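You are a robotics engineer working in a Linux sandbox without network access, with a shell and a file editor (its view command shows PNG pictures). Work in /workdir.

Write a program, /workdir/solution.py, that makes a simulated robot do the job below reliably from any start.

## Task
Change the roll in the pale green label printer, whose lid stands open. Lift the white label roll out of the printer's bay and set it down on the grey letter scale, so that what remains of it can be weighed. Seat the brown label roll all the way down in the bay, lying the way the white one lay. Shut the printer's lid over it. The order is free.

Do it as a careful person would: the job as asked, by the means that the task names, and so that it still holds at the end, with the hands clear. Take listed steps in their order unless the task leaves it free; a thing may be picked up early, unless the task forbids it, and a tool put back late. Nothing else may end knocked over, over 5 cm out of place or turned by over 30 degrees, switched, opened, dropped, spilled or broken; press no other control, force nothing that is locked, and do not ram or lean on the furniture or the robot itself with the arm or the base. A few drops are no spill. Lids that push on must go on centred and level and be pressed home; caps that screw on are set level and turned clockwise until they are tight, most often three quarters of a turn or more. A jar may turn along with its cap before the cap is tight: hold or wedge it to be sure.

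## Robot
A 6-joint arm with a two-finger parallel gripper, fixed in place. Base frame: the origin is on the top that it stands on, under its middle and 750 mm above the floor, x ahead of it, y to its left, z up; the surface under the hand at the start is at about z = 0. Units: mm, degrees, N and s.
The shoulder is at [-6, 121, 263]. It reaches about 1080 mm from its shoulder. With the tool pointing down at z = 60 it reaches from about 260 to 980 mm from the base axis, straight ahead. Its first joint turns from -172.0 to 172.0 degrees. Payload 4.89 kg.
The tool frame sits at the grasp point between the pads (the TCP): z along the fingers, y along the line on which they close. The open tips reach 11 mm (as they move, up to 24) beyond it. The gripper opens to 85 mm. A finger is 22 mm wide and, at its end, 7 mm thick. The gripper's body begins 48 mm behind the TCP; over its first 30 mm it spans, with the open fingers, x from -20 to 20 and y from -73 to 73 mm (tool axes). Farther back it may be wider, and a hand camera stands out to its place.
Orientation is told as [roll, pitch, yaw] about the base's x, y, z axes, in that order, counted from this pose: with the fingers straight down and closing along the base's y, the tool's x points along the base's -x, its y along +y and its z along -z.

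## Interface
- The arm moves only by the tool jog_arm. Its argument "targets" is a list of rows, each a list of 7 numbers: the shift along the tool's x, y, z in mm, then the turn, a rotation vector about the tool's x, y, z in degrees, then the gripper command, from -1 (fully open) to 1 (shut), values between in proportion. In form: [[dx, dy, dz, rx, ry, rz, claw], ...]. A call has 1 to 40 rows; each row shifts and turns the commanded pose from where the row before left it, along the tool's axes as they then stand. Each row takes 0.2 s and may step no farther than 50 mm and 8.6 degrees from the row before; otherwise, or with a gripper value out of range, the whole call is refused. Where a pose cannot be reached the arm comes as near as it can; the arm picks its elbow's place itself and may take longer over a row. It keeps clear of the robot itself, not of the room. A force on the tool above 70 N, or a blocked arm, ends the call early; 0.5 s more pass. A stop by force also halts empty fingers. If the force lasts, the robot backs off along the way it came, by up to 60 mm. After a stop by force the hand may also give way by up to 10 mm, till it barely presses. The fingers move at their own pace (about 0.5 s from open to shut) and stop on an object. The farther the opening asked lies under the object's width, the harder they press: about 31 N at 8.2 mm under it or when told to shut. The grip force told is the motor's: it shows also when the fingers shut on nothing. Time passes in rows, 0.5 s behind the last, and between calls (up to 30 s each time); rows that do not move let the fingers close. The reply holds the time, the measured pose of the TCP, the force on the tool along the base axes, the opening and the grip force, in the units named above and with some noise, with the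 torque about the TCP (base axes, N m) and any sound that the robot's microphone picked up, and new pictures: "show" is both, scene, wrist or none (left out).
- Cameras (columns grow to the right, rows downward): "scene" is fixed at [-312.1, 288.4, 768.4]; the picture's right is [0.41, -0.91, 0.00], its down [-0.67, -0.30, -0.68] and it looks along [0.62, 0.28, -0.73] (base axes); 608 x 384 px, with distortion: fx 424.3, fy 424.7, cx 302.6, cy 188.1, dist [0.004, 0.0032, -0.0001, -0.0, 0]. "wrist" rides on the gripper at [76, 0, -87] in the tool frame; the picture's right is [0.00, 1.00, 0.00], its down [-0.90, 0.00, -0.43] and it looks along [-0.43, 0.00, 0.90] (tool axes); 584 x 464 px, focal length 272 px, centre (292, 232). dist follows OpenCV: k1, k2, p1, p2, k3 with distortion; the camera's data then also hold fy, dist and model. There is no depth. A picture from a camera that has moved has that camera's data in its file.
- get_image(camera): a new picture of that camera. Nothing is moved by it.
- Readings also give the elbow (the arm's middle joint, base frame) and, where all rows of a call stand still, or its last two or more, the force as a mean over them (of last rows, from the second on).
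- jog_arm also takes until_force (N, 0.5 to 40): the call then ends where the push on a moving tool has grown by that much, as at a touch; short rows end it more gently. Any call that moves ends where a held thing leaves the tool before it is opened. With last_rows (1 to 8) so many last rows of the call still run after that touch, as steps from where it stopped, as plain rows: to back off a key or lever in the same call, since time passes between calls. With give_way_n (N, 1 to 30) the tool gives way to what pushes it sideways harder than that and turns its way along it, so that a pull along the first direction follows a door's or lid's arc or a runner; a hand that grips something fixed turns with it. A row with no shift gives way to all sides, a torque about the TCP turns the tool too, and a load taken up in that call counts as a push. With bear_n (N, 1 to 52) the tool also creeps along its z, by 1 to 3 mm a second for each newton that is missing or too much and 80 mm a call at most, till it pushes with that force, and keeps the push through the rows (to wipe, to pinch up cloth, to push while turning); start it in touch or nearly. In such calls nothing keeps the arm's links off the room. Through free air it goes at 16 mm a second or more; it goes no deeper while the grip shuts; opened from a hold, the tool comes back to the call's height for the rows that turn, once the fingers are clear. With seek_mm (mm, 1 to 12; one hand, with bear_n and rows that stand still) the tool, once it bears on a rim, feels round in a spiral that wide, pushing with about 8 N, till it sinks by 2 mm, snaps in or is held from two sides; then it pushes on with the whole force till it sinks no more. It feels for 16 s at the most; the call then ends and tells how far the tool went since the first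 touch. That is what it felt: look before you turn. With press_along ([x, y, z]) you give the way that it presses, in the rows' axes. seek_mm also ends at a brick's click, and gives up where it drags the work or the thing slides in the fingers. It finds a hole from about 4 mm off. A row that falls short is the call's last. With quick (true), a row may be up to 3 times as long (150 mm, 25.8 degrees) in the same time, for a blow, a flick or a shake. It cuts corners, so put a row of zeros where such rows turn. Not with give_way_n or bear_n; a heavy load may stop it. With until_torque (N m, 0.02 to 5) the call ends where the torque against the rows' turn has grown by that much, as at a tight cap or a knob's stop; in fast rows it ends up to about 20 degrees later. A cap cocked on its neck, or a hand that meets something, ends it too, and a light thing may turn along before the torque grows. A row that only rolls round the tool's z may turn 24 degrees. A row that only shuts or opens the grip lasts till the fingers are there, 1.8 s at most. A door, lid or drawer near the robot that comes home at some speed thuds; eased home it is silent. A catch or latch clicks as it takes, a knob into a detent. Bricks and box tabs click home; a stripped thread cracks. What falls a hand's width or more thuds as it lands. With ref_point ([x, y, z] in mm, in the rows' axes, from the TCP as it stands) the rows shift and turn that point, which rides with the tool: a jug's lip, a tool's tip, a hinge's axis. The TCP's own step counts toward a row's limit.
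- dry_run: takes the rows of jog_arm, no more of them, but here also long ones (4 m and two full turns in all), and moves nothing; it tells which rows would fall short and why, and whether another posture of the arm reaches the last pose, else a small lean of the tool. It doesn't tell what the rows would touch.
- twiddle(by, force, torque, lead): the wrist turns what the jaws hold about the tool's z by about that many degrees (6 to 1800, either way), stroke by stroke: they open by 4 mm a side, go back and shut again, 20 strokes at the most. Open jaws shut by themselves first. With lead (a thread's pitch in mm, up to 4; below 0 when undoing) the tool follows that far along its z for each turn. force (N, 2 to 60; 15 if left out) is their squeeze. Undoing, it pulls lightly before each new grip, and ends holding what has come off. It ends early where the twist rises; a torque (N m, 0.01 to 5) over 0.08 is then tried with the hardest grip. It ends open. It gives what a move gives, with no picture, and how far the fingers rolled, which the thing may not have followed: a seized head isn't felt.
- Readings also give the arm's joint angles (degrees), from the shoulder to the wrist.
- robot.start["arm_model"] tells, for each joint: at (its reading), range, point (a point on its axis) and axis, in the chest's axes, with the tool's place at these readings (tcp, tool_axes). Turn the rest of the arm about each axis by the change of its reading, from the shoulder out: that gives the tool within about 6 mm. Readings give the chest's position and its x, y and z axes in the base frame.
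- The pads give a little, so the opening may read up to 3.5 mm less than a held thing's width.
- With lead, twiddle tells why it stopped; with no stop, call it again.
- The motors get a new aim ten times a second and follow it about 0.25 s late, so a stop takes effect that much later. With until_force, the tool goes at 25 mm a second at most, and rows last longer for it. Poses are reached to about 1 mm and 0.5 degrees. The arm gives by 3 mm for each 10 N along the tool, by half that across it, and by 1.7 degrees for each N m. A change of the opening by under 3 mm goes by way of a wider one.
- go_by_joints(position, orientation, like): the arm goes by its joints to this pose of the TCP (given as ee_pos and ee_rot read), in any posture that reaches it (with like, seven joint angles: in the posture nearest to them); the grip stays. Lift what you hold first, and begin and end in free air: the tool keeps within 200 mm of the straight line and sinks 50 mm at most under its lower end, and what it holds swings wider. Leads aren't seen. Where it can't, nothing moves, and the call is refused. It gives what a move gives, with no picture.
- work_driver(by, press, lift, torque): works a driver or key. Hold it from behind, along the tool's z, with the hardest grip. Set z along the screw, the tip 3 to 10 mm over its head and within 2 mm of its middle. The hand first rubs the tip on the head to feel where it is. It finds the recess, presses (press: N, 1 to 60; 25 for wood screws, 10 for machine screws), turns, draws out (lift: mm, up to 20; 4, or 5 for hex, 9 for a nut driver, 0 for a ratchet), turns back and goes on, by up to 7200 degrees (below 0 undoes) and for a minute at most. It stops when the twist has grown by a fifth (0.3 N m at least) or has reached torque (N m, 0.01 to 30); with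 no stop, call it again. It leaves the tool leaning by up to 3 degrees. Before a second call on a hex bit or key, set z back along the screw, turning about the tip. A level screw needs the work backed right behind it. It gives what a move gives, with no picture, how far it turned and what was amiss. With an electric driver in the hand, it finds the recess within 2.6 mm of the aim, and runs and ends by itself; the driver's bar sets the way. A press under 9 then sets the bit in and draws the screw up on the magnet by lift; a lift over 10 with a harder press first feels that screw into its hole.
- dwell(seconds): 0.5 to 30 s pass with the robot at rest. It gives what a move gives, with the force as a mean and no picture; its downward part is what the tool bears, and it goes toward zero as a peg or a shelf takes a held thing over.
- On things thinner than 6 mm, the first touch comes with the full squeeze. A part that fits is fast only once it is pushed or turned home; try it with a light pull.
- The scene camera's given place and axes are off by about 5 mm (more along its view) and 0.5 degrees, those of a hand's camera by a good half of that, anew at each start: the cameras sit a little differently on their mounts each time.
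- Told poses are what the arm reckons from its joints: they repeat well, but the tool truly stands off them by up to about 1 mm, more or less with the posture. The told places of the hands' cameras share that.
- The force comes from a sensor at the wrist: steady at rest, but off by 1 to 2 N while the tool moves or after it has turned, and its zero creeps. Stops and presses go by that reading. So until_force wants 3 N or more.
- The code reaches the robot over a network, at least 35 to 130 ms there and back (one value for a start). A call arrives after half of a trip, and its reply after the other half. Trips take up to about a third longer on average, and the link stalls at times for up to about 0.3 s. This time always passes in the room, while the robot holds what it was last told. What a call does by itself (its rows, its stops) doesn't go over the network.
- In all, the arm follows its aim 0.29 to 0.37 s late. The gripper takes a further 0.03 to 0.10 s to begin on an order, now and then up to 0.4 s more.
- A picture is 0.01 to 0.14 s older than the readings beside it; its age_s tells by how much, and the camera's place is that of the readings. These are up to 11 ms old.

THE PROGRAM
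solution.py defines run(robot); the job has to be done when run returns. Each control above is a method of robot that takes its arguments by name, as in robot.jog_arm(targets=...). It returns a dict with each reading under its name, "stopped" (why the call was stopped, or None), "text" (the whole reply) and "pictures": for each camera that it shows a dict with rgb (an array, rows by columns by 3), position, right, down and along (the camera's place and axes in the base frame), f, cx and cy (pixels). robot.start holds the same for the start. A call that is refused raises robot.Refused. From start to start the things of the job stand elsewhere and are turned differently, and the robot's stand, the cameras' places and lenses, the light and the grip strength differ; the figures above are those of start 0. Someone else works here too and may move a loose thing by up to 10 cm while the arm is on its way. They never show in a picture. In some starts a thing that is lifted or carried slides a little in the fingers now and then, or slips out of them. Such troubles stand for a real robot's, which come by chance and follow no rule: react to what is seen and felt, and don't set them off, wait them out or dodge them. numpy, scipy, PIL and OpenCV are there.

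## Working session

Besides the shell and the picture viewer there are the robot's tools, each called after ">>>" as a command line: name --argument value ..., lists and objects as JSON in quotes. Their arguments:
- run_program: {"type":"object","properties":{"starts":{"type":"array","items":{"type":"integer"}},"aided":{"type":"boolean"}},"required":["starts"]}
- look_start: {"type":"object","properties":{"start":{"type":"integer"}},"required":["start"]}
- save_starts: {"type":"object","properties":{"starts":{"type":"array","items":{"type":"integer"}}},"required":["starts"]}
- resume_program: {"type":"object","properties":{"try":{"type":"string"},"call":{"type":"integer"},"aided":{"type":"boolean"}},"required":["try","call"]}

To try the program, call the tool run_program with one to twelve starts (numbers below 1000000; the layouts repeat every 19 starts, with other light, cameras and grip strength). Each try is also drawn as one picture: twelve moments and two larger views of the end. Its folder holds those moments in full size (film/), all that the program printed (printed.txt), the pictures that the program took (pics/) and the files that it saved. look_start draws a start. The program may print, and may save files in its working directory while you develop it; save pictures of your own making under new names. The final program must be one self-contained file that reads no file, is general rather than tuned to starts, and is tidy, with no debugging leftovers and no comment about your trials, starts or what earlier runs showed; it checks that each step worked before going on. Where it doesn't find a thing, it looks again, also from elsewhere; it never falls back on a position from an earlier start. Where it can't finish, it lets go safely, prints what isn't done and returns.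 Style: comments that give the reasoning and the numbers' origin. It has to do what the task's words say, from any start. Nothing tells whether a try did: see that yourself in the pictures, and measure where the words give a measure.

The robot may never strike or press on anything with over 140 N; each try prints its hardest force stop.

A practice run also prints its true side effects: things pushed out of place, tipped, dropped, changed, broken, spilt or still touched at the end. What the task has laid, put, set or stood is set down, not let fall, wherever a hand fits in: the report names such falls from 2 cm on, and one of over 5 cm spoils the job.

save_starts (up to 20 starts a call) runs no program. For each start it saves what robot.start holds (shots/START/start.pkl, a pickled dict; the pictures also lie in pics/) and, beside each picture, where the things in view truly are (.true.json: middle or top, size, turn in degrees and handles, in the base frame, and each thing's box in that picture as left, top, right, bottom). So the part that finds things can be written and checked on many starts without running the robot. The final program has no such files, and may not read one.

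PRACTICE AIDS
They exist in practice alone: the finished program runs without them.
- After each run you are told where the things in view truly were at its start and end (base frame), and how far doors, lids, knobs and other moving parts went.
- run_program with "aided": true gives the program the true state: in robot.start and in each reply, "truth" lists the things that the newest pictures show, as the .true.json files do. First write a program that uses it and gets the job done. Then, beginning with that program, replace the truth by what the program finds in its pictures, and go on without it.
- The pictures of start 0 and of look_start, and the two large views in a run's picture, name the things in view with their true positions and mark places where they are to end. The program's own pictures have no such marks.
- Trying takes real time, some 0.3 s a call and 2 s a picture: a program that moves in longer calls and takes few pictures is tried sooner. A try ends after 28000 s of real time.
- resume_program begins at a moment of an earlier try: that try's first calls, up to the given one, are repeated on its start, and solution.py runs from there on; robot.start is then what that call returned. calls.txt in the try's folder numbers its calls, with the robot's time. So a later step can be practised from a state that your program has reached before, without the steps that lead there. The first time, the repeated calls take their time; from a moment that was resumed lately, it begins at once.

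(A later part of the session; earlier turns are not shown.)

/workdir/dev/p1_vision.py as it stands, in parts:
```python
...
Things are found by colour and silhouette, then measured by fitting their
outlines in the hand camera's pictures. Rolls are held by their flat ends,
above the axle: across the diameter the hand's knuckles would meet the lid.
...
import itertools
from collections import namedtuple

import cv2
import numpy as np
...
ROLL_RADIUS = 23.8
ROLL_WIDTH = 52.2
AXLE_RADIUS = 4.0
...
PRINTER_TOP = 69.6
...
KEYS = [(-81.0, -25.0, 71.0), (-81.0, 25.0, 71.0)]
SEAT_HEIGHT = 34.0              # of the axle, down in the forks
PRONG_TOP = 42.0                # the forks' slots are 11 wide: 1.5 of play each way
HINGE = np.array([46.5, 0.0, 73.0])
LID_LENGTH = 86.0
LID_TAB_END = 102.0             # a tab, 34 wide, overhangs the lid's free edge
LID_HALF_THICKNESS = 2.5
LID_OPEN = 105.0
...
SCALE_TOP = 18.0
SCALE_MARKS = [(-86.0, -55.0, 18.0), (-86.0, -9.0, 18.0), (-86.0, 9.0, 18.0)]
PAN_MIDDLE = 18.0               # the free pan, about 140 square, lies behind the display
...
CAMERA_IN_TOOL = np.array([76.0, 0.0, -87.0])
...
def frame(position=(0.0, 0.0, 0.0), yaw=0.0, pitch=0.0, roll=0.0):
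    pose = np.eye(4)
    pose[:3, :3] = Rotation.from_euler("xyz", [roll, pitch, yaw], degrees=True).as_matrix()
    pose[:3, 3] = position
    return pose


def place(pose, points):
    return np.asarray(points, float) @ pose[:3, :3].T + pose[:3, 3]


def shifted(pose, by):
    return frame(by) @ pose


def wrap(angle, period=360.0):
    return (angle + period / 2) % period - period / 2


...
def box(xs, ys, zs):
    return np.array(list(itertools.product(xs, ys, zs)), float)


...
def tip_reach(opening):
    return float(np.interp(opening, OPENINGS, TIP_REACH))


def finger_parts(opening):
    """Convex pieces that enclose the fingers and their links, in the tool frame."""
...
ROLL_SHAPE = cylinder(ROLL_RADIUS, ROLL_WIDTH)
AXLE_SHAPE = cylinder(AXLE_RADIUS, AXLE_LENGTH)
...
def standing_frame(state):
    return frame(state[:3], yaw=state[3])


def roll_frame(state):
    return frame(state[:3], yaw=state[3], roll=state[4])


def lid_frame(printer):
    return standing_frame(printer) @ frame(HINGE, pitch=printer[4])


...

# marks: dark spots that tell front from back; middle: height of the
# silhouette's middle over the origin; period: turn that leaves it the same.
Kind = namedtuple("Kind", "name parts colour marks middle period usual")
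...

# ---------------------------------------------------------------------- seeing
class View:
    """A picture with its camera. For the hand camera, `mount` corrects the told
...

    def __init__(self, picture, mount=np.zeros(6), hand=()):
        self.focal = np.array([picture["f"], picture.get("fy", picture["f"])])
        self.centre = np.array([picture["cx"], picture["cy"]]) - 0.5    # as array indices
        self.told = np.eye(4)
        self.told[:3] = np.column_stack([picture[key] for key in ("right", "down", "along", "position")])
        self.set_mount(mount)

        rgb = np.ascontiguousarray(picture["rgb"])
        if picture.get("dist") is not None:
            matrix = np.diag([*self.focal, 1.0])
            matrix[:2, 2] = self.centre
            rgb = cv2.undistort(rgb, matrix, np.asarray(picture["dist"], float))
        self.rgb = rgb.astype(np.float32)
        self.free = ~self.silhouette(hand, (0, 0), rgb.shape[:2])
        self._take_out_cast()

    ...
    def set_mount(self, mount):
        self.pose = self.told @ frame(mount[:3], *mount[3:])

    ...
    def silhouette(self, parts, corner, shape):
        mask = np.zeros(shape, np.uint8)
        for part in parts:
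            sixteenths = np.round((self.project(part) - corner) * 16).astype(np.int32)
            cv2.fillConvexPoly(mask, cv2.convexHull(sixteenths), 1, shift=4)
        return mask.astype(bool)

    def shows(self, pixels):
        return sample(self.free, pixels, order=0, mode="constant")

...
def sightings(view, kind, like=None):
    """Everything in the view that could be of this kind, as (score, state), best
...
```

```bash
cd /workdir; cat > dev/p2_arm.py <<'E'


# --------------------------------------------------------------------- the arm
class Trouble(Exception):
    """A step did not work out; it may be tried again."""


FINGERS_DOWN = np.diag([-1.0, 1.0, -1.0, 1.0])
FULL_OPENING = 85.0
# Row lengths; a row lasts 0.2 s. The arm stops 0.3 s late and gives 0.3 mm per
# newton, so a touch overshoots by about 6 N at CREEP and 15 N at WARY.
BRISK, STEADY, WARY, CREEP = 40.0, 22.0, 3.0, 1.2
ROW_TURN = 8.0
TOUCH = 5.0                     # well over the 2 N that the moving sensor errs by


def hand_pose(position, heading, lean=0.0):
    """The camera trails the fingers and looks along `heading`; `lean` swings the
    fingertips that way. The fingers always close along a level line."""
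    return frame(position, yaw=heading, pitch=-lean) @ FINGERS_DOWN


def heading_of(pose):
    return np.degrees(np.arctan2(-pose[0, 1], pose[1, 1]))


def backed_off(pose, distance):
    return pose @ frame((0, 0, -distance))


def at_height(pose, height):
    """The pose drawn back along the fingers, which never needs more reach."""
    return backed_off(pose, (height - pose[2, 3]) / -pose[2, 2])


def difference(start, end):
    """Shift and rotation vector from one pose to another, in the first one's axes."""
    step = np.linalg.inv(start) @ end
    return step[:3, 3], Rotation.from_matrix(step[:3, :3]).as_rotvec(degrees=True)


def stepped(pose, shift, turn):
    step = frame(shift)
    step[:3, :3] = Rotation.from_rotvec(turn, degrees=True).as_matrix()
    return pose @ step


class Arm:
    """Moves the hand to poses in the base frame and watches the grip."""

    WRIST_OFFSET = 127.0        # the hand rides this far left of the first joint's plane

    def __init__(self, robot):
        self.robot = robot
        self.reply = robot.start
        self.hub = np.array(robot.start["arm_model"]["point"][0][:2])
        self.aim = self.pose    # rows count from the commanded pose, not the measured one
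        self.claw = -1.0
        self.held = None

    @property
    def pose(self):
        roll, pitch, yaw = self.reply["ee_rot"]
        return frame(self.reply["ee_pos"], yaw, pitch, roll) @ FINGERS_DOWN

    @property
    def opening(self):
        return self.reply["width"]

    def polar(self, point):
        x, y = np.asarray(point)[:2] - self.hub
        return np.hypot(x, y), np.degrees(np.arctan2(y, x))

    def from_polar(self, radius, bearing, height):
        return place(frame((*self.hub, height), yaw=bearing), (radius, 0, 0))

    def first_and_last_joint(self, pose):
        radius, bearing = self.polar(pose[:3, 3])
        first = bearing - np.degrees(np.arcsin(min(self.WRIST_OFFSET / radius, 1.0)))
        return first, wrap(first - heading_of(pose))

    def path(self, targets, step, turn_step=ROW_TURN):
        """Poses along straight lines through the targets. The hand swings the
        way round that keeps the last joint off its ends."""
        poses = [self.aim]
        for end in targets:
            start = poses[-1]
            first, last = np.subtract(self.first_and_last_joint(end), self.first_and_last_joint(start))
            swing = wrap(first) - last
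            _, tip = difference(start, frame(yaw=-swing) @ end)
            shift = end[:3, 3] - start[:3, 3]
            count = int(np.ceil(max(np.linalg.norm(shift) / step,
                                    (abs(swing) + np.linalg.norm(tip)) / turn_step, 1)))
            for share in np.arange(1, count + 1) / count:
                pose = frame(yaw=swing * share) @ stepped(start, (0, 0, 0), tip * share)
                pose[:3, 3] = start[:3, 3] + shift * share
                poses.append(pose)
        return poses

    def rows(self, poses):
        return [np.concatenate([*difference(a, b), [self.claw]]).tolist() for a, b in zip(poses, poses[1:])]

    def reaches(self, *targets):
        try:
            reply = self.robot.dry_run(targets=self.rows(self.path(targets, 200, 45)))
        except self.robot.Refused:
            return False
        return "would fall short" not in reply["text"]

    def _jog(self, poses, **options):
        try:
            self.reply = self.robot.jog_arm(targets=self.rows(poses), **options)
        except self.robot.Refused as refusal:
            raise Trouble(f"a move was refused: {refusal}") from refusal
        # Poses are reached to about 1 mm, so a reading only trims the reckoned
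        # aim; after a stop the aim is where the tool is.
        shift, turn = difference(poses[-1], self.pose)
        arrived = not self.reply["stopped"] and np.linalg.norm(shift) < 6 and np.linalg.norm(turn) < 3
        trust = 0.35 if arrived and np.linalg.norm(shift) < 1.5 else 1.0
        self.aim = stepped(poses[-1], trust * shift, trust * turn)
        if self.held and self.opening < ROLL_WIDTH - 6:
            lost, self.held = self.held, None
            raise Trouble(f"the {lost.name} slipped out of the fingers")
        return arrived

    def move(self, *targets, step=BRISK):
        poses = self.path(targets, min(step, STEADY) if self.held else step)
        for first in range(0, len(poses) - 1, 40):
            if not self._jog(poses[first:first + 41]):
                raise Trouble(f"a move fell short: {self.reply['stopped'] or 'out of reach'}")

    def feel(self, *targets, step, force=TOUCH):
        """Move until something is touched; tells whether something was."""
        poses = self.path(targets, step)
        return not all(self._jog(poses[first:first + 41], until_force=force)
                       for first in range(0, len(poses) - 1, 40))

    def rest(self, rows=1, **options):
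        self._jog([self.aim] * (rows + 1), **options)

    def set_opening(self, opening):
        self.held = None
        self.claw = 1 - 2 * opening / FULL_OPENING
        self.rest(3)            # the fingers may begin up to 0.5 s late


# ------------------------------------------------------ keeping off the printer
def filled(parts):
    """Points along every line between two corners of each convex part."""
    shares = np.linspace(0, 1, 9)[:, None]
    return np.vstack([a + shares * (b - a) for part in parts for a, b in itertools.combinations(part, 2)])


# Halfway between the roll's width (52) and the opening at which the fingers'
# backs brush the bay's walls (65).
BAY_OPENING = 58.5
# Elsewhere the fingers may stand wider, but still land on the axle if too low.
DESK_OPENING = 70.0
# From the axle up to the TCP: the tips end 1.5 over the prongs of the forks.
GRIP_HEIGHT = PRONG_TOP - SEAT_HEIGHT + 1.5 + tip_reach(ROLL_WIDTH)

HAND_BODY = np.array([(42 * np.cos(a), 42 * np.sin(a), z)
                      for a in np.radians(np.arange(0, 360, 45)) for z in (-70, -170)])
HAND_CAMERA = CAMERA_IN_TOOL + box((-28, 28), (-24, 24), (-35, 15))
HAND_POINTS = filled([*finger_parts(BAY_OPENING), HAND_BODY, HAND_CAMERA])
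HELD_POINTS = np.vstack([ROLL_SHAPE, AXLE_SHAPE]) + (0, 0, GRIP_HEIGHT)
# Deck with keys, two side walls and the back wall, round a bay of 78 by 90.
PRINTER_BLOCKS = [((-104, -52, 0), (-39, 52, 73)), ((-39, 45, 0), (46, 52, 70)),
                  ((-39, -52, 0), (46, -45, 70)), ((39, -52, 0), (46, 52, 70))]
LID_BLOCKS = [((-LID_LENGTH, -52, -3), (0, 52, 3)), ((-LID_TAB_END, -18, 0), (-78, 18, 10))]


def crowding(points, poses, printer, margin=12.0):
    """How far the points, carried through the poses, come inside a margin round
    the printer's blocks, summed over the blocks. Zero means well clear."""
    swept, total = np.vstack([place(pose, points) for pose in poses]), 0.0
    for holder, blocks in ((standing_frame(printer), PRINTER_BLOCKS), (lid_frame(printer), LID_BLOCKS)):
        local = place(np.linalg.inv(holder), swept)
        for low, high in blocks:
            total += max(margin - np.maximum(low - local, local - high).max(axis=1).min(), 0.0)
    return total
E
cat > dev/p3_job.py <<'E'


# --------------------------------------------------------------------- the job
TRAVEL_HEIGHT = 250.0           # of the TCP: a held roll clears the open lid (175)
CARRY_HEIGHT = 155.0            # a held roll clears the printer's body and small desk things
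LOOKOUT_RADIUS, LOOKOUT_HEIGHT = 460.0, 360.0   # drawn in and high, clear of tall things
TRIES = 8


class Job:
    def __init__(self, robot):
        self.robot = robot
        self.arm = Arm(robot)
        self.mount = None       # the hand camera's correction, once it is measured
        self.known = {}         # the latest state of each thing, by name
        self.picked_from = None

    @property
    def printer(self):
        return self.known[PRINTER.name]

    def relative(self, kind, point):
        return place(np.linalg.inv(standing_frame(self.known[kind.name])), point[:3])

    def in_bay(self, point):
        return bool((abs(self.relative(PRINTER, point)[:2]) < 45).all())

    def on_pan(self, roll):
        # 45 from the pan's middle leaves the whole roll on it.
        x, y, z = self.relative(SCALE, roll)
        return max(abs(x - PAN_MIDDLE), abs(y)) < 45 and abs(z - SCALE_TOP - ROLL_RADIUS) < 10

    def by_printer(self, position, turn=0.0, lean=0.0):
        return standing_frame(self.printer) @ hand_pose(position, turn, lean)

    # ---- getting about
    def route(self, target):
        """Up, across and down."""
        ends = [at_height(pose, TRAVEL_HEIGHT) for pose in (self.arm.aim, target)
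                if pose[2, 3] < TRAVEL_HEIGHT - 5]
        return [*ends, target]

    def travel(self, target):
        shift, turn = difference(self.arm.aim, target)
        in_line = np.hypot(*shift[:2]) < 12 and np.linalg.norm(turn) < 8
        self.arm.move(*([target] if in_line else self.route(target)))

    def carry(self, target):
        """Take the held roll to the target. It enters and leaves the bay by the
        side, away from lid and keys, and goes high only if the lid is in the way."""
        for height in (CARRY_HEIGHT, TRAVEL_HEIGHT):
            way = [at_height(self.arm.aim, max(height, self.arm.aim[2, 3])), at_height(target, height)]
            outside = [pose for pose in way if not self.in_bay(pose[:3, 3])]
            if len(outside) == 1:
                side = np.copysign(130, self.relative(PRINTER, outside[0][:3, 3])[1])
                way.insert(1, self.by_printer((0, side, height)))
            across = [pose for pose in self.arm.path(way, 15) if pose[2, 3] > height - 1]
            if not crowding(np.vstack([HAND_POINTS, HELD_POINTS]), across, self.printer):
                break
        self.arm.move(*way, target)

    def gaze(self, point, height, farthest, turn=0.0):
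        """A pose with the camera over the point, or leant towards it if it is too
        far. The point then shows in the picture's upper half, clear of the fingers."""
        radius, bearing = self.arm.polar(point)
        stand = np.clip(radius - 20, 270, farthest - CAMERA_IN_TOOL[0])
        lean = np.clip(np.degrees(np.arctan2(radius - stand, height + 50)) - 12, 0, 40)
        ahead = place(frame(yaw=bearing + turn), (CAMERA_IN_TOOL[0], 0, 0))
        return hand_pose(self.arm.from_polar(stand, bearing, height) + ahead, bearing + turn, lean)

    # ---- looking
    def look(self):
        self.arm.rest(show="wrist")     # at rest, so the picture's age does no harm
        fingers = [place(self.arm.pose, part) for part in finger_parts(self.arm.opening)]
        return View(self.arm.reply["pictures"]["wrist"], self.mount, fingers)

    def look_holding(self):
        """A view with the held roll masked, and that roll's middle in the tool
        frame: it may have slid between the pads."""
        view, tool = self.look(), self.arm.pose
        fits = [fit_outline([view], self.arm.held,
                            [*place(tool, (x, 0, GRIP_HEIGHT + z)), heading_of(tool), 0], (6, 6, 6, 1, 1))
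                for x, z in ((0, 0), (0, 8), (-8, 0), (8, 0))]
        fit = max(fits, key=lambda fit: fit.support[0])
        if fit.support[0] < 0.4:
            raise Trouble(f"the {self.arm.held.name} does not show between the fingers")
        view.hide([place(roll_frame(fit.state), 1.1 * ROLL_SHAPE)])
        return view, place(np.linalg.inv(tool), fit.state[:3]) * (1, 0, 1)

    def look_down_on(self, point, turn=0.0):
        # 860 is about the arm's reach at this height with the fingers down.
        self.travel(self.gaze(point, TRAVEL_HEIGHT, 860, turn))
        if not self.arm.held and self.arm.opening < FULL_OPENING - 3:
            self.arm.set_opening(FULL_OPENING)
        return self.look()

    def look_out_at(self, point):
        self.travel(self.gaze(point, LOOKOUT_HEIGHT, LOOKOUT_RADIUS))
        return self.look()

    def scene(self):
        return View(self.robot.get_image(camera="scene")["pictures"]["scene"])

    def measure(self, views, kind, guess):
        """The thing's exact state if it lies close to the guess, else None."""
        fit = fit_outline(views, kind, guess, kind.spread)
        if fit.support.min() < kind.least_support or not kind.heights[0] < fit.state[2] < kind.heights[1]:
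            return None
        self.known[kind.name] = fit.state
        return fit.state

    def recognise(self, view, kind, near):
        """The thing, within 160 of a point: it may have been moved by 100 meanwhile."""
        for _, state in sightings(view, kind, self.known.get(kind.name) if kind is PRINTER else None):
            if np.hypot(*(state[:2] - near[:2])) < 160:
                found = self.measure([view], kind, state)
                if found is not None:
                    return found
        return None

    def surely_open_above(self, point):
        near = [(self.arm.hub, LOOKOUT_RADIUS), (self.known.get(PRINTER.name), 400),
                (self.known.get(SCALE.name), 170)]
        return any(middle is not None and np.hypot(*(point[:2] - middle[:2])) < radius
                   for middle, radius in near)

    def wide_views(self):
        """The fixed camera's view, then the hand's from a fan of lookouts; after
        each, the fixed camera's again, as the arm may have stood in its way."""
        yield self.scene()
        for kind in (PRINTER, SCALE):
            if kind.name in self.known:
                yield self.look_down_on(self.known[kind.name])
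        _, middle = self.arm.polar(self.known.get(PRINTER.name, self.arm.hub + (1, 0)))
        for swing in (0, 40, -40, 80, -80):
            yield self.look_out_at(self.arm.from_polar(520, np.clip(middle + swing, -125, 125), 0))
            yield self.scene()

    def find(self, kind):
        """Look where the thing last was, then everywhere, checking each sighting from close by."""
        last, views, checked = self.known.get(kind.name), self.wide_views(), []
        if last is not None:
            view = self.look_down_on(last)
            found = self.recognise(view, kind, last)
            if found is not None:
                return found
            views = itertools.chain([view], views)
        for view in views:
            for score, state in sightings(view, kind)[:3]:
                visits = sum(np.hypot(*(state - other)[:2]) < 40 for other in checked)
                if visits > 1:
                    continue
                checked.append(state)
                if not self.surely_open_above(state) and not (kind.marks and score > 0.88):
                    # A patch on something tall seems to lie on the desk behind it.
                    # Go there only if a second viewpoint puts it in the same place.
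                    again = sightings(self.look_out_at(state), kind)
                    if not any(np.hypot(*(state - other)[:2]) < 45 for _, other in again):
                        continue
                found = self.recognise(self.look_down_on(state, turn=-50 * visits), kind, state)
                if found is not None:
                    return found
        raise Missing(f"the {kind.name} is nowhere to be seen")

    def calibrate(self):
        """The forks leave 1.5 of play and the told camera pose errs by twice that.
        Views of the printer from several sides and heights give the camera's true mount."""
        self.find(PRINTER)
        stations = [((-20, 0, TRAVEL_HEIGHT), 75, 15), ((-20, 0, TRAVEL_HEIGHT), -75, 15),
                    ((20, 0, TRAVEL_HEIGHT), 0, 0), ((0, 0, CARRY_HEIGHT), 0, 0)]
        views = []
        for station in stations:
            if self.arm.reaches(self.by_printer(*station)):
                self.arm.move(self.by_printer(*station))
                views.append(self.look())
                if self.measure(views[-1:], PRINTER, self.printer) is None:
                    raise Trouble("the printer is not where it was")
        fit = fit_outline(views, PRINTER, self.printer * (1, 1, 0, 1, 1), (10, 10, 0.3, 3, 3), calibrate=True)
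        if len(views) < 3 or fit.support.min() < PRINTER.least_support:
            raise Trouble("the views of the printer do not agree")
        self.known[PRINTER.name], self.mount = fit.state, fit.mount

    def look_into_bay(self):
        """Check from high up that the printer stands where it stood, then look from close by."""
        heights = [CARRY_HEIGHT] if self.in_bay(self.arm.aim[:3, 3]) else [TRAVEL_HEIGHT, CARRY_HEIGHT]
        for height in heights:
            self.travel(self.by_printer((0, 0, height)))
            view = self.look()
            self.confirm(view, PRINTER)
        return view

    def confirm(self, view, kind):
        if self.measure([view], kind, self.known[kind.name]) is None:
            self.find(kind)
            raise Trouble(f"the {kind.name} did not show where it had been")

    def roll_in_bay(self, view, kind):
        for height in (SEAT_HEIGHT, PRONG_TOP + AXLE_RADIUS):
            roll = self.measure([view], kind, [*self.printer[:2], height, self.printer[3], 0])
            if roll is not None:
                return roll
        roll = self.recognise(view, kind, self.printer)
        return roll if roll is not None and self.in_bay(roll) else None

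    # ---- handling rolls
    def grip_pose(self, roll, flip, lean):
        state = roll.copy()
        if abs(state[4]) < 5:                   # a slope this small is the fit's noise
            state[4] = 0.0
            for height in (ROLL_RADIUS, SEAT_HEIGHT):
                if abs(state[2] - height) < 3:
                    state[2] = height
        if self.in_bay(roll):                   # share the room between roll and walls
            state[:3] -= standing_frame(self.printer)[:3, 1] * self.relative(PRINTER, roll)[1] / 2
        return roll_frame(state) @ backed_off(hand_pose((0, 0, 0), flip, lean), GRIP_HEIGHT)

    def choose_grip(self, roll):
        """The hand may face either way and lean about the axle. Take the most
        upright way that is within reach and keeps off the printer."""
        def cost(way):
            grip = self.grip_pose(roll, *way)
            approach = [backed_off(grip, distance) for distance in range(0, 160, 15)]
            swing = abs(self.arm.first_and_last_joint(grip)[1]
                        - self.arm.first_and_last_joint(self.by_printer((0, 0, 0)))[1] / 2)
            return 5 * crowding(HAND_POINTS, approach, self.printer) + abs(way[1]) + swing / 10

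        for way in sorted(itertools.product((0, 180), range(-30, 41, 10)), key=cost):
            if self.arm.reaches(*self.route(self.grip_pose(roll, *way))):
                return way
        raise Trouble("a roll lies out of reach")

    def pick(self, kind, roll):
        way = self.choose_grip(roll)
        # From 70 back the tips are still over the roll and the bay's rim.
        self.travel(backed_off(self.grip_pose(roll, *way), 70))
        self.arm.set_opening(BAY_OPENING if self.in_bay(roll) else DESK_OPENING)
        roll = self.measure([self.look()], kind, roll)
        if roll is None:
            raise Trouble(f"the {kind.name} did not show where it had been")
        grip = self.grip_pose(roll, *way)
        self.arm.move(backed_off(grip, 40), step=STEADY)
        if self.arm.feel(grip, step=WARY):
            if difference(self.arm.pose, grip)[0][2] > 3:
                raise Trouble(f"the fingers met something on their way to the {kind.name}")
            self.arm.move(backed_off(self.arm.aim, 3))      # the tips reach farther as they close
        self.arm.set_opening(ROLL_WIDTH - 12)               # 8.2 under gives the full squeeze
        if abs(self.arm.opening - ROLL_WIDTH) > 4:
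            raise Trouble(f"the fingers did not close on the {kind.name}'s ends")
        self.arm.held, self.picked_from = kind, grip
        self.arm.move(backed_off(grip, 20), step=2 * WARY)  # gently out of the forks

    def let_go(self):
        self.arm.set_opening(BAY_OPENING if self.in_bay(self.arm.aim[:3, 3]) else DESK_OPENING)
        self.arm.move(backed_off(self.arm.aim, 25), step=2 * WARY)

    def pose_on_scale(self, in_hand):
        """The hand's pose with the roll lying on the pan. For a far scale the
        hand leans outwards about the axle, and stops a little short of the middle."""
        middle = place(standing_frame(self.known[SCALE.name]), (PAN_MIDDLE, 0, 0))
        radius, bearing = self.arm.polar(middle)
        spare = place(frame(yaw=bearing), (20, 0, 0))       # keeps the elbow bent
        for lean, short in ((0, 0), (10, 0), (20, 0), (27, 10), (33, 20), (40, 25), (45, 30)):
            spot = self.arm.from_polar(radius - short, bearing, SCALE_TOP + ROLL_RADIUS)
            pose = hand_pose(spot, bearing, lean) @ frame(-in_hand)
            if self.arm.reaches(*self.route(shifted(pose, spare))):
                return pose
        raise Trouble("the scale is out of reach")

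    # ---- the steps
    def weigh_white_roll(self):
        if not self.arm.held:
            if SCALE.name not in self.known:
                self.find(SCALE)
            last, roll = self.known.get(WHITE_ROLL.name), None
            if last is None or self.in_bay(last):
                roll = self.roll_in_bay(self.look_into_bay(), WHITE_ROLL)
            if roll is None:
                self.find(SCALE)
                roll = self.find(WHITE_ROLL)
                if self.on_pan(roll):
                    return
            self.pick(WHITE_ROLL, roll)
        self.carry(at_height(self.pose_on_scale(np.array([0, 0, GRIP_HEIGHT])), CARRY_HEIGHT))
        view, in_hand = self.look_holding()
        self.confirm(view, SCALE)
        down = self.pose_on_scale(in_hand)
        self.arm.move(shifted(down, (0, 0, 18)))
        if not self.arm.feel(shifted(down, (0, 0, -8)), step=CREEP):
            raise Trouble("the white roll did not meet the scale")
        self.let_go()
        self.arm.move(at_height(self.arm.aim, CARRY_HEIGHT))
        roll = self.measure([self.look()], WHITE_ROLL, [*place(down, in_hand), heading_of(down), 0])
        if not self.on_pan(self.find(WHITE_ROLL) if roll is None else roll):
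            raise Trouble("the white roll did not stay on the pan")

    def lower_into_forks(self, nudge):
        """Tells whether the axle went into the slots; on the prongs it stops 10 to 12 higher."""
        self.carry(self.by_printer((0, 0, CARRY_HEIGHT)))
        view, in_hand = self.look_holding()
        self.confirm(view, PRINTER)

        def with_axle_at(height):
            return self.by_printer((nudge, 0, height)) @ frame(-in_hand)

        self.arm.move(with_axle_at(PRINTER_TOP + ROLL_RADIUS))
        if not self.arm.feel(with_axle_at(PRONG_TOP + AXLE_RADIUS + 8), step=WARY):
            self.arm.feel(with_axle_at(SEAT_HEIGHT - 6), step=CREEP)
        return self.relative(PRINTER, place(self.arm.pose, in_hand))[2] < PRONG_TOP - 2

    def seat_brown_roll(self):
        if not self.arm.held:
            if self.roll_in_bay(self.look_into_bay(), WHITE_ROLL) is not None:
                raise Missing("the white roll is still in the bay")
            self.pick(BROWN_ROLL, self.find(BROWN_ROLL))
        # Each nudge moves on by about the slots' play.
        if not any(self.lower_into_forks(nudge) for nudge in (0, 0, 1.5, -1.5, 3, -3)):
            raise Trouble("the brown roll's axle did not enter the forks")
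        self.let_go()
        roll = self.roll_in_bay(self.look_into_bay(), BROWN_ROLL)
        if roll is None or (abs(self.relative(PRINTER, roll) - (0, 0, SEAT_HEIGHT)) > (4, 6, 4)).any():
            raise Trouble("the brown roll does not lie down in the forks")

    def shut_lid(self):
        """The hinge holds the lid at any angle, so it is pushed all the way: by
        the two fingertips, one on each side of the tab, 70 from the hinge."""
        def pushing(angle):
            contact = place(frame(HINGE, pitch=angle), (-70, 0, LID_HALF_THICKNESS))
            # The fingers' front edges touch, 11 ahead of their middle.
            return self.by_printer(contact + (11, 0, tip_reach(BAY_OPENING)))

        above = self.by_printer((20, 0, TRAVEL_HEIGHT))
        self.travel(above)
        self.arm.set_opening(BAY_OPENING)
        self.confirm(self.look(), PRINTER)
        angle = self.printer[4]
        behind = shifted(pushing(angle), standing_frame(self.printer)[:3, 0] * 20)
        self.travel(shifted(behind, (0, 0, 40)))
        arc = [pushing(a) for a in np.arange(angle, 8, -8)]
        if self.arm.feel(behind, *arc, pushing(8), step=5, force=12):
            raise Trouble("the lid did not swing freely")
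        self.arm.feel(pushing(-6), step=CREEP / 2, force=8)
        gap = self.arm.pose[2, 3] - pushing(0)[2, 3]
        self.printer[4] = np.degrees(gap / 70)
        self.travel(above)
        self.confirm(self.look(), PRINTER)
        if gap > 2 or self.printer[4] > 4:
            raise Trouble("the lid is not shut")

    # ---- when things go wrong
    def get_clear(self):
        """Rise out of whatever the hand was doing, keeping hold of a roll."""
        if self.arm.aim[2, 3] < CARRY_HEIGHT - 5:
            if not self.arm.held:
                self.let_go()
            self.arm.move(at_height(self.arm.aim, CARRY_HEIGHT), step=STEADY)

    def put_back(self):
        self.carry(at_height(self.picked_from, CARRY_HEIGHT))
        self.arm.feel(backed_off(self.picked_from, -8), step=WARY)
        self.let_go()

    def attempt(self, step):
        """Run a step until it has worked; tells whether it did."""
        for _ in range(TRIES):
            try:
                self.get_clear()
                step()
                return True
            except Trouble as trouble:
                print(f"{trouble}")
                if isinstance(trouble, Missing):
                    break
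                if isinstance(trouble, Slipped):
                    self.known[trouble.kind.name] = np.array([*self.arm.pose[:2, 3], ROLL_RADIUS, 0, 0])
        if self.arm.held and step != self.put_back:
            self.attempt(self.put_back)
        return False

    def withdraw(self):
        self.arm.move(at_height(self.arm.aim, max(TRAVEL_HEIGHT, self.arm.aim[2, 3])))


def run(robot):
    job = Job(robot)
    weighed = seated = shut = False
    if job.attempt(job.calibrate):
        weighed = job.attempt(job.weigh_white_roll)
        seated = job.attempt(job.seat_brown_roll)
        shut = seated and job.attempt(job.shut_lid)
        # A roll can roll, or be moved: see that it still lies on the scale.
        weighed = weighed and job.attempt(job.weigh_white_roll)
    job.attempt(job.withdraw)
    for done, what in ((weighed, "white roll on the scale"), (seated, "brown roll seated"), (shut, "lid shut")):
        print(f"{'done' if done else 'NOT done'}: {what}")
E
python3 - <<'E'
p='/workdir/dev/p2_arm.py'; s=open(p).read()
s=s.replace('''FINGERS_DOWN = np''','''class Missing(Trouble):
    """Trying again would not help."""


class Slipped(Trouble):
    def __init__(self, kind):
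        super().__init__(f"the {kind.name} slipped out of the fingers")
        self.kind = kind


FINGERS_DOWN = np''',1).replace('''raise Trouble(f"the {lost.name} slipped out of the fingers")''','raise Slipped(lost)')
open(p,'w').write(s)
p='/workdir/dev/p1_vision.py'; s=open(p).read()
a=s.index('# marks: dark spots'); b=s.index('# ---------------------------------------------------------------------- seeing')
s=s[:a]+'''class Kind(NamedTuple):
    name: str
    parts: Callable             # state -> convex parts in the base frame
    colour: Callable            # view -> how well each pixel's colour suits
    usual: tuple                # its state, but for place and turn
    spread: tuple               # how far a first guess at the state may be off
    heights: tuple              # between these its origin can lie
    least_support: float        # share of its outline that must show as edges
    middle: float = 0.0         # height of its silhouette's middle over the origin
    period: int = 360           # turn after which it looks the same
    marks: tuple = ()           # dark spots that tell front from back


PRINTER = Kind("printer", printer_parts, pale_green, usual=(0, 0, 0, 0, LID_OPEN), spread=(10, 10, 1, 3, 3),
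               heights=(-12, 12), least_support=0.4, middle=60.0, marks=KEYS)
SCALE = Kind("scale", scale_parts, colourless, usual=(0, 0, 0, 0, 0), spread=(10, 10, 0.5, 3, 0),
             heights=(-8, 8), least_support=0.6, middle=SCALE_TOP, marks=SCALE_MARKS)
BROWN_ROLL = Kind("brown roll", roll_parts, brown, usual=(0, 0, ROLL_RADIUS, 0, 0), spread=(10, 10, 10, 8, 3),
                  heights=(14, 105), least_support=0.65, period=180)
WHITE_ROLL = BROWN_ROLL._replace(name="white roll", colour=colourless)


'''+s[b:]
s=s.replace("from collections import namedtuple\n","from collections import namedtuple\nfrom typing import Callable, NamedTuple\n")
s=s.replace("mount=np.zeros(6), hand=()","mount=None, hand=()").replace("        self.set_mount(mount)\n\n","        self.set_mount(np.zeros(6) if mount is None else mount)\n\n")
s=s.replace("        self.free = ~self.silhouette(hand, (0, 0), rgb.shape[:2])\n","        self.free = np.ones(rgb.shape[:2], bool)\n        self.hide(hand)\n")
s=s.replace("    def shows(self","    def hide(self, parts):\n        self.free &= ~self.silhouette(parts, (0, 0), self.free.shape)\n\n    def shows(self")
open(p,'w').write(s)
E
cat > dev/p9_log.py <<'E'


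# ===== development logging (not part of the final program)
import pickle as _pk, traceback as _tb, sys as _sys, builtins as _b
_run, _fit = run, fit_outline
_L = {'n': 0}
def _log(*a):
    _b.print(*a, file=_L['f'], flush=True)
def print(*a):
    _b.print(*a); _log('PRINT', *a)
_TN = {'printer': 'label printer lid', 'scale': 'letter scale pan', 'brown roll': 'kraft label roll', 'white roll': 'white label roll'}
_vi = View.__init__
def _vinit(self, picture, mount=None, hand=()):
    _vi(self, picture, mount, hand); _L['n'] += 1; self.id = _L['n']; self.truth = _L.get('truth')
    p = dict(picture); p['rgb'] = cv2.imencode('.png', p['rgb'])[1]
    _L['views'][self.id] = (p, mount, hand, self.truth, _L['last'])
View.__init__ = _vinit
def fit_outline(views, kind, guess, spread, **k):
    f = _fit(views, kind, guess, spread, **k)
    t = [x for x in (views[-1].truth or []) if x['name'] == _TN[kind.name]]
    tt = [t[0].get(q) for q in ('pivot' if kind is PRINTER else 'centre', 'top', 'yaw', 'tilt', 'now') if q in t[0]] if t else ''
    who = '<'.join(x.name for x in _tb.extract_stack()[-2:-5:-1])
    _log('  FIT', who, [v.id for v in views], kind.name, np.round(f.state, 1).tolist(), 'sup', np.round(f.support, 2), np.round(f.mount, 2) if len(f.mount) else '', tt)
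    _L['fits'].append((who, [v.id for v in views], kind.name, np.array(guess, float), f.state.copy(), f.support))
    return f
class _Robot:
    def __init__(s, r): s.r = r; s.start = r.start; s.Refused = r.Refused; s.n = 0
    def __getattr__(s, name):
        def call(**k):
            o = getattr(s.r, name)(**k); s.n += 1
            if o.get('pictures'): _L['truth'] = o.get('truth')
            if 'ee_pos' in o:
                _L['last'] = {q: o[q] for q in ('ee_pos', 'ee_rot', 'width')}
                who = '<'.join(x.name for x in _tb.extract_stack()[-3:-7:-1] if x.name != '<genexpr>')
                _log(s.n, who, 't', o['time_s'], o['ee_pos'], o['ee_rot'], 'F', o['ft_force'], 'w', o['width'], o.get('heard', ''), (o['stopped'] or '')[:70])
            elif name == 'dry_run' and 'short' in o['text']: _log(s.n, 'dry', o['text'][:120])
            return o
        return call
def run(robot):
    _L.update(f=open('log.txt', 'w'), views={}, fits=[], n=0, last=None)
    try: _run(_Robot(robot))
    finally: _pk.dump((_L['views'], _L['fits']), open('views.pkl', 'wb'))
E
cat > dev/build.sh <<'E'
cd /workdir; if [ "$1" = final ]; then cat dev/p1_vision.py dev/p2_arm.py dev/p3_job.py > solution.py; else cat dev/p1_vision.py dev/p2_arm.py dev/p3_job.py dev/p9_log.py $1 > solution.py; fi; python3 -c "import solution"; rm -rf __pycache__
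E
bash dev/build.sh
```

```text
(no output)
```

>>> run_program --starts '[0,7]' --aided true

```text
start 0: the program ran to its end; ended at 472 s after 257 calls; force stops 0; side effects: label roll was dropped, not set down; white label roll was let fall 7 cm into its place; picture: runs/009_start0/film.png
truly, at the start (base frame, mm): white label roll middle [69.0, 650.0, 34.0], turned -90.0 degrees; letter scale pan top [383.0, 880.0, 18.0], turned -90.0 degrees; kraft label roll middle [12.0, 422.0, 24.0], turned -108.0 degrees; roll bay top [69.0, 650.0, 8.0], turned -90.0 degrees; label printer lid middle [127.0, 650.0, 117.0], turned to 105.0 degrees (shut 0.0, open 105.0); acrylic organiser middle [555.0, 446.0, 75.0], turned -90.0 degrees; highlighter cap middle [409.0, 293.0, 6.0], turned -90.0 degrees; empty wrapper middle [462.0, 422.0, 1.0], its own corners [[436.0, 467.0, 0.0], [459.0, 370.0, 1.0], [488.0, 377.0, 1.0], [465.0, 474.0, 1.0]], 100% lying open; highlighter cap middle [393.0, 294.0, 6.0], turned -90.0 degrees; metal feather bookmark middle [346.0, 276.0, 16.0], turned -90.0 degrees; lined lace paper middle [521.0, 296.0, 1.0], its own corners [[440.0, 340.0, 1.0], [431.0, 273.0, 1.0], [603.0, 251.0, 1.0], [611.0, 319.0, 1.0]], 100% lying open; star stencil middle [659.0, 236.0, 91.0], turned -90.0 degrees; pencil case flap middle [607.0, 277.0, 38.0], turned to -0.0 degrees (shut 0.0, open 110.0); striped lace paper middle [522.0, 290.0, 0.0], its own corners [[427.0, 355.0, 0.0], [436.0, 212.0, 0.0], [618.0, 224.0, 0.0], [609.0, 367.0, 0.0]], 100% lying open; stylus pen middle [425.0, 244.0, 6.0], turned -90.0 degrees; highlighter middle [409.0, 239.0, 6.0], turned -90.0 degrees
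truly, at the end (base frame, mm): white label roll middle [369.0, 870.0, 42.0], turned -16.0 degrees; letter scale pan top [383.0, 880.0, 18.0], turned -90.0 degrees; label printer lid middle [70.0, 650.0, 73.0], turned to -0.0 degrees (shut 0.0, open 105.0); bird bookmark middle [252.0, 284.0, 15.0], turned -90.0 degrees; tape dispenser middle [310.0, 515.0, 36.0], turned -4.0 degrees; metal feather bookmark middle [346.0, 276.0, 16.0], turned -90.0 degrees; wrapped notebook middle [274.0, 249.0, 8.0], turned -90.0 degrees; zebra bookmark middle [233.0, 228.0, 15.0], turned -90.0 degrees; highlighter cap middle [393.0, 294.0, 6.0], turned -90.0 degrees; heart corner bookmark middle [331.0, 215.0, 16.0], turned -90.0 degrees; highlighter cap middle [409.0, 293.0, 6.0], turned -90.0 degrees; label printer plug middle [240.0, 620.0, 22.0], turned -90.0 degrees; highlighter middle [393.0, 241.0, 6.0], turned -90.0 degrees; empty wrapper middle [462.0, 422.0, 1.0], its own corners [[436.0, 467.0, 0.0], [459.0, 370.0, 1.0], [488.0, 377.0, 1.0], [465.0, 474.0, 1.0]], 100% lying open; highlighter middle [409.0, 239.0, 6.0], turned -90.0 degrees; stylus pen middle [425.0, 244.0, 6.0], turned -90.0 degrees
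truly, parts that move: label printer lid turns from 0 (shut) to 105 (open) degrees: 105 at the start, -0 to 105 on the way, -0 at the end; pencil case flap turns from 0 (shut) to 110 (open) degrees: -0 at the start, -0 to -0 on the way, -0 at the end; printer power key slides from 0 (shut) to 2 (open) mm: -0 at the start, -0 to -0 on the way, -0 at the end; print key slides from 0 (shut) to 2 (open) mm: -0 at the start, -0 to -0 on the way, -0 at the end; letter scale tare button slides from 0 (shut) to 2 (open) mm: -0 at the start, -0 to -0 on the way, -0 at the end; stapler arm turns from 0 (shut) to 9 (open) degrees: -0 at the start, -0 to -0 on the way, -0 at the end; dial turns from 0 (shut) to 355 (open) degrees: 0 at the start, 0 to 0 on the way, 0 at the end; tapes drawer slides from 0 (shut) to 110 (open) mm: 0 at the start, 0 to 0 on the way, 0 at the end
the printer is not where it was
the printer is not where it was
the white roll slipped out of the fingers
a move fell short: stopped in row 1: the held thing left the tool; the commanded pose is now the measured one
a move fell short: out of reach
the brown roll slipped out of the fingers
the lid is not shut
the lid is not shut
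the lid is not shut
the lid is not shut
the lid is not shut
the lid is not shut
the lid is not shut
the lid is not shut
the white roll did not show where it had been
the white roll did not show where it had been
the white roll did not show where it had been
a move fell short: out of reach
the white roll did not show where it had been
the white roll did not show where it had been
the white roll did not show where it had been
a move fell short: out of reach
NOT done: white roll on the scale
done: brown roll seated
NOT done: lid shut

start 7: the program ran to its end; ended at 322 s after 202 calls; force stops 0; side effects: none; picture: runs/009_start7/film.png
truly, at the start (base frame, mm): white label roll middle [69.0, 750.0, 34.0], turned -90.0 degrees; letter scale pan top [383.0, 980.0, 18.0], turned -90.0 degrees; kraft label roll middle [59.0, 439.0, 24.0], turned -30.0 degrees; label printer lid middle [127.0, 750.0, 117.0], turned to 105.0 degrees (shut 0.0, open 105.0); tape dispenser middle [310.0, 615.0, 36.0], turned -4.0 degrees; metal feather bookmark middle [346.0, 376.0, 16.0], turned -90.0 degrees; bird bookmark middle [252.0, 384.0, 15.0], turned -90.0 degrees; label printer plug middle [240.0, 720.0, 22.0], turned -90.0 degrees; highlighter cap middle [393.0, 394.0, 6.0], turned -90.0 degrees; empty wrapper middle [462.0, 522.0, 1.0], its own corners [[436.0, 567.0, 0.0], [459.0, 470.0, 1.0], [488.0, 477.0, 1.0], [465.0, 574.0, 1.0]], 100% lying open; highlighter cap middle [409.0, 393.0, 6.0], turned -90.0 degrees; acrylic organiser middle [555.0, 546.0, 75.0], turned -90.0 degrees; wrapped notebook middle [274.0, 349.0, 8.0], turned -90.0 degrees; ink pad middle [400.0, 716.0, 8.0], turned -90.0 degrees; heart corner bookmark middle [331.0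, 315.0, 16.0], turned -90.0 degrees; zebra bookmark middle [233.0, 328.0, 15.0], turned -90.0 degrees
truly, at the end (base frame, mm): white label roll middle [68.0, 889.0, 24.0], turned 90.0 degrees; letter scale pan top [383.0, 980.0, 18.0], turned -90.0 degrees; kraft label roll middle [67.0, 608.0, 24.0], turned -88.0 degrees; roll bay top [69.0, 750.0, 8.0], turned -90.0 degrees; label printer lid middle [127.0, 750.0, 117.0], turned to 105.0 degrees (shut 0.0, open 105.0); print key middle [-12.0, 725.0, 70.0], slid to -0.0 (shut 0.0, open 2.0); printer power key middle [-12.0, 775.0, 70.0], slid to -0.0 (shut 0.0, open 2.0); label printer middle [16.0, 750.0, 35.0], turned -90.0 degrees; label printer cord middle [173.0, 748.0, 34.0]; label printer plug middle [240.0, 720.0, 22.0], turned -90.0 degrees; tape dispenser middle [310.0, 615.0, 36.0], turned -4.0 degrees; bird bookmark middle [252.0, 384.0, 15.0], turned -90.0 degrees; zebra bookmark middle [233.0, 328.0, 15.0], turned -90.0 degrees; wrapped notebook middle [274.0, 349.0, 8.0], turned -90.0 degrees; ink pad middle [400.0, 716.0, 8.0], turned -90.0 degrees; rubber stamp middle [200.0, 940.0, 39.0], turned -90.0 degrees
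truly, parts that move: label printer lid turns from 0 (shut) to 105 (open) degrees: 105 at the start, 105 to 105 on the way, 105 at the end; printer power key slides from 0 (shut) to 2 (open) mm: -0 at the start, -0 to -0 on the way, -0 at the end; print key slides from 0 (shut) to 2 (open) mm: -0 at the start, -0 to -0 on the way, -0 at the end; letter scale tare button slides from 0 (shut) to 2 (open) mm: -0 at the start, -0 to -0 on the way, -0 at the end; stapler arm turns from 0 (shut) to 9 (open) degrees: -0 at the start, -0 to -0 on the way, -0 at the end; clips drawer slides from 0 (shut) to 110 (open) mm: 0 at the start, 0 to 0 on the way, 0 at the end
the white roll slipped out of the fingers
the white roll slipped out of the fingers
the white roll does not show between the fingers
the white roll does not show between the fingers
the white roll does not show between the fingers
the white roll does not show between the fingers
the white roll does not show between the fingers
the white roll does not show between the fingers
the printer did not show where it had been
the brown roll slipped out of the fingers
the printer did not show where it had been
the brown roll slipped out of the fingers
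the printer did not show where it had been
the printer did not show where it had been
the printer did not show where it had been
the printer did not show where it had been
NOT done: white roll on the scale
NOT done: brown roll seated
NOT done: lid shut
```

```bash
cd /workdir; grep -v '_jog<rest\|rest<look' runs/009_start0/log.txt | sed 's/<attempt//; s/<run//; s/weigh_white_roll/W/; s/seat_brown_roll/B/' | head -62 | cut -c1-190
```

```text
2 move<travel<look_down_on<find t 4.8 [68.1, 712.8, 249.4] [0.2, 0.0, 89.2] F [-2.5, -3.4, 3.8] w 85.1  
  FIT measure<recognise<find [2] printer [68.4, 646.0, 1.3, -0.1, 105.8] sup [0.94 0.99 0.72]  [[115.0, 650.0, 73.0], 105.0]
5 move<calibrate t 8.6 [48.7, 646.5, 250.6] [0.1, -15.0, 75.2] F [-1.9, -2.6, 2.9] w 85.1  
  FIT measure<calibrate [3] printer [67.7, 645.6, 1.3, -0.2, 105.6] sup [0.98 1.   0.73]  [[115.0, 650.0, 73.0], 105.0]
8 move<calibrate t 14.2 [48.4, 645.5, 251.0] [0.4, -15.2, -75.3] F [2.0, 1.8, -2.3] w 85.1  
  FIT measure<calibrate [4] printer [65.8, 645.1, 1.3, -0.2, 105.2] sup [0.65 0.58 0.38]  [[115.0, 650.0, 73.0], 105.0]
PRINT the printer is not where it was
10 move<travel<look_down_on<find t 20.6 [68.7, 701.8, 250.5] [0.1, 0.1, 89.5] F [-1.6, -3.1, 3.5] w 85.1  
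  FIT measure<recognise<find [5] printer [68.2, 646.2, 1.2, -0.2, 105.8] sup [0.98 1.   0.72]  [[115.0, 650.0, 73.0], 105.0]
13 move<calibrate t 23.7 [48.2, 646.7, 251.3] [0.0, -15.4, 74.8] F [-2.0, -1.7, 3.6] w 85.1  
  FIT measure<calibrate [6] printer [67.7, 645.5, 1.4, -0.2, 105.6] sup [0.99 1.   0.73]  [[115.0, 650.0, 73.0], 105.0]
16 move<calibrate t 29.2 [47.6, 644.9, 250.8] [0.2, -14.9, -75.5] F [1.7, 1.8, -2.3] w 85.1  
  FIT measure<calibrate [7] printer [65.9, 645.4, 1.5, -0.2, 105.1] sup [0.64 0.58 0.38]  [[115.0, 650.0, 73.0], 105.0]
PRINT the printer is not where it was
18 move<travel<look_down_on<find t 35.5 [68.1, 700.8, 249.9] [0.0, 0.1, 89.5] F [-3.0, -2.9, 3.7] w 85.1  
  FIT measure<recognise<find [8] printer [68.2, 645.8, 1.5, -0.1, 105.8] sup [0.98 1.   0.71]  [[115.0, 650.0, 73.0], 105.0]
21 move<calibrate t 38.6 [47.8, 645.8, 251.5] [0.1, -15.0, 74.9] F [-2.2, -2.4, 3.4] w 85.1  
  FIT measure<calibrate [9] printer [67.3, 645.6, 1.2, -0.2, 105.6] sup [0.99 1.   0.71]  [[115.0, 650.0, 73.0], 105.0]
24 move<calibrate t 44.2 [48.3, 645.9, 251.6] [0.2, -15.0, -75.4] F [2.1, 1.7, -2.3] w 85.1  
  FIT measure<calibrate [10] printer [65.9, 645.1, 1.5, -0.2, 105.2] sup [0.64 0.57 0.41]  [[115.0, 650.0, 73.0], 105.0]
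27 move<calibrate t 48.4 [85.5, 645.2, 251.3] [0.1, 0.3, -0.2] F [-0.8, 0.0, 0.6] w 85.1  
  FIT measure<calibrate [11] printer [64.3, 648.8, 2.8, -0.2, 105.1] sup [0.98 0.99 0.7 ]  [[115.0, 650.0, 73.0], 105.0]
30 move<calibrate t 50.8 [64.3, 648.5, 158.0] [0.1, -0.2, -0.3] F [0.2, -0.4, 0.7] w 85.1  
  FIT measure<calibrate [12] printer [64.3, 648.7, 2.8, -0.2, 106.7] sup [0.98 0.99 0.66]  [[115.0, 650.0, 73.0], 105.0]
  FIT calibrate [9, 10, 11, 12] printer [67.7, 650.2, -1.1, 0.5, 105.2] sup [0.99 1.   0.68] [ 0.66  1.34  4.81 -0.67  0.29 -0.06] [[115.0, 650.0, 73.0], 105.0]
33 move<travel<look_down_on<wide_views t 56.3 [69.2, 706.7, 250.4] [-0.2, 0.3, 89.6] F [-2.6, -3.6, 3.6] w 85.1  
35 move<travel<look_down_on<find t 60.7 [336.2, 814.6, 250.0] [0.3, -14.1, 71.1] F [-2.4, -2.4, 2.7] w 85.1  
  FIT measure<recognise<find [15] scale [363.6, 879.6, -1.9, 0.5, 0.0] sup [1.]  [[383.0, 880.0, 18.0], -90.0]
37 move<travel<look_into_bay<W t 65.7 [67.6, 649.2, 248.7] [0.2, -0.1, 0.7] F [-0.1, -0.2, 1.1] w 85.1  
  FIT measure<confirm<look_into_bay [16] printer [67.5, 650.4, -1.1, 0.5, 105.4] sup [0.99 0.99 0.76]  [[115.0, 650.0, 73.0], 105.0]
39 move<travel<look_into_bay<W t 68.0 [68.0, 650.0, 153.8] [-0.1, 0.1, 0.3] F [-0.1, -0.7, 0.0] w 85.1  
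  FIT measure<confirm<look_into_bay [17] printer [67.5, 650.1, -0.9, 0.5, 106.9] sup [0.98 0.99 0.62]  [[115.0, 650.0, 73.0], 105.0]
  FIT measure<roll_in_bay<W [17] white roll [67.1, 650.0, 34.1, 0.5, -0.4] sup [1.]  [[69.0, 650.0, 34.0], -90.0, 0]
42 move<travel<pick<W t 70.3 [67.3, 650.1, 133.3] [0.0, 0.1, 0.3] F [-0.8, -0.9, 0.9] w 85.1  
43 rest<set_opening<pick<W t 71.7 [67.3, 650.0, 133.4] [0.0, 0.1, 0.3] F [-0.9, -0.7, 1.3] w 59.1  
  FIT measure<pick<W [18] white roll [67.3, 650.3, 33.4, 0.4, 0.1] sup [1.]  [[69.0, 650.0, 34.0], -90.0, 0]
45 move<pick<W t 73.7 [67.1, 650.3, 103.6] [0.0, 0.1, 0.3] F [0.1, -0.3, 0.3] w 59.1  
46 feel<pick<W t 77.2 [67.4, 650.3, 62.5] [-0.1, 0.1, 0.3] F [-0.5, 0.0, 0.1] w 59.1  
47 rest<set_opening<pick<W t 78.6 [67.4, 650.3, 62.7] [-0.1, 0.0, 0.8] F [0.1, -0.5, 0.9] w 52.0  
48 move<pick<W t 80.1 [67.3, 650.0, 83.5] [0.0, 0.1, 0.8] F [-0.2, -0.6, -1.3] w 52.0  
49 dry would fall short: row 4, 5 (row 4: joint 3 at its end (1 is at the shoulder); short by 73.0 mm and 13.0 degrees; no clea
51 move<carry<W t 86.1 [374.2, 860.7, 156.1] [-0.4, -9.9, 69.6] F [-2.5, -2.0, 2.5] w 43.7  
PRINT the white roll slipped out of the fingers
52 move<travel<look_down_on<find t 86.9 [374.3, 860.7, 156.5] [-0.4, -10.0, 69.6] F [-2.2, -3.0, 3.1] w 40.0  stopped in row 1: the held thing left the tool; the commanded pose is 
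PRINT a move fell short: stopped in row 1: the held thing left the tool; the commanded pose is now the measured one
53 move<travel<look_down_on<find t 88.5 [340.2, 812.9, 249.6] [0.0, -14.0, 71.2] F [-2.4, -2.0, 2.0] w 40.0  
54 rest<set_opening<look_down_on<find t 90.1 [340.3, 813.0, 249.6] [0.0, -14.0, 71.2] F [-2.5, -2.0, 2.8] w 85.1  
  FIT measure<recognise<find [19] scale [363.8, 879.5, -1.7, 0.5, 0.0] sup [1.]  
56 move<travel<look_down_on<find t 92.4 [355.2, 807.9, 249.6] [0.1, -11.6, 69.5] F [-2.1, -2.7, 2.3] w 85.1  
58 move<travel<look_out_at<find t 96.6 [142.7, 478.9, 352.0] [0.0, -38.2, 80.9] F [-2.3, -1.7, 2.4] w 85.1  
PRINT a move fell short: out of reach
59 move<travel<look_down_on<find t 99.4 [341.3, 812.6, 248.9] [-0.2, -13.7, 71.1] F [-2.5, -2.3, 2.0] w 85.1  
  FIT measure<recognise<find [21] scale [363.9, 879.5, -2.0, 0.5, 0.0] sup [1.]  
61 move<travel<look_down_on<find t 101.7 [354.7, 807.2, 250.1] [0.3, -11.9, 69.9] F [-1.7, -2.8, 2.6] w 85.1  
  FIT measure<recognise<find [22] white roll [367.4, 869.1, 42.1, 74.4, 0.5] sup [0.95]  [[369.0, 870.0, 42.0], -16.0, 2]
63 move<travel<look_into_bay<B t 105.8 [67.2, 650.3, 249.4] [0.0, -0.4, 0.2] F [-0.1, 0.3, -0.1] w 85.1  
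  FIT measure<confirm<look_into_bay [23] printer [67.6, 650.3, -1.0, 0.5, 105.5] sup [0.96 0.99 0.78]  [[115.0, 650.0, 73.0], 105.0]
65 move<travel<look_into_bay<B t 108.1 [67.5, 651.1, 153.8] [-0.2, 0.2, 0.3] F [0.5, -0.1, 0.1] w 85.1  
  FIT measure<confirm<look_into_bay [24] printer [67.8, 650.1, -1.0, 0.5, 106.8] sup [0.99 0.99 0.6 ]  [[115.0, 650.0, 73.0], 105.0]
  FIT measure<roll_in_bay<B [24] white roll [69.9, 651.1, 33.2, 3.2, 5.5] sup [0.42]  [[369.0, 870.0, 42.0], -16.0, 2]
  FIT measure<roll_in_bay<B [24] white roll [61.6, 647.8, 49.7, 2.0, 3.2] sup [0.42]  [[369.0, 870.0, 42.0], -16.0, 2]
  FIT measure<recognise<roll_in_bay [24] white roll [62.1, 650.4, 14.8, 0.6, 0.1] sup [0.4]  [[369.0, 870.0, 42.0], -16.0, 2]
```

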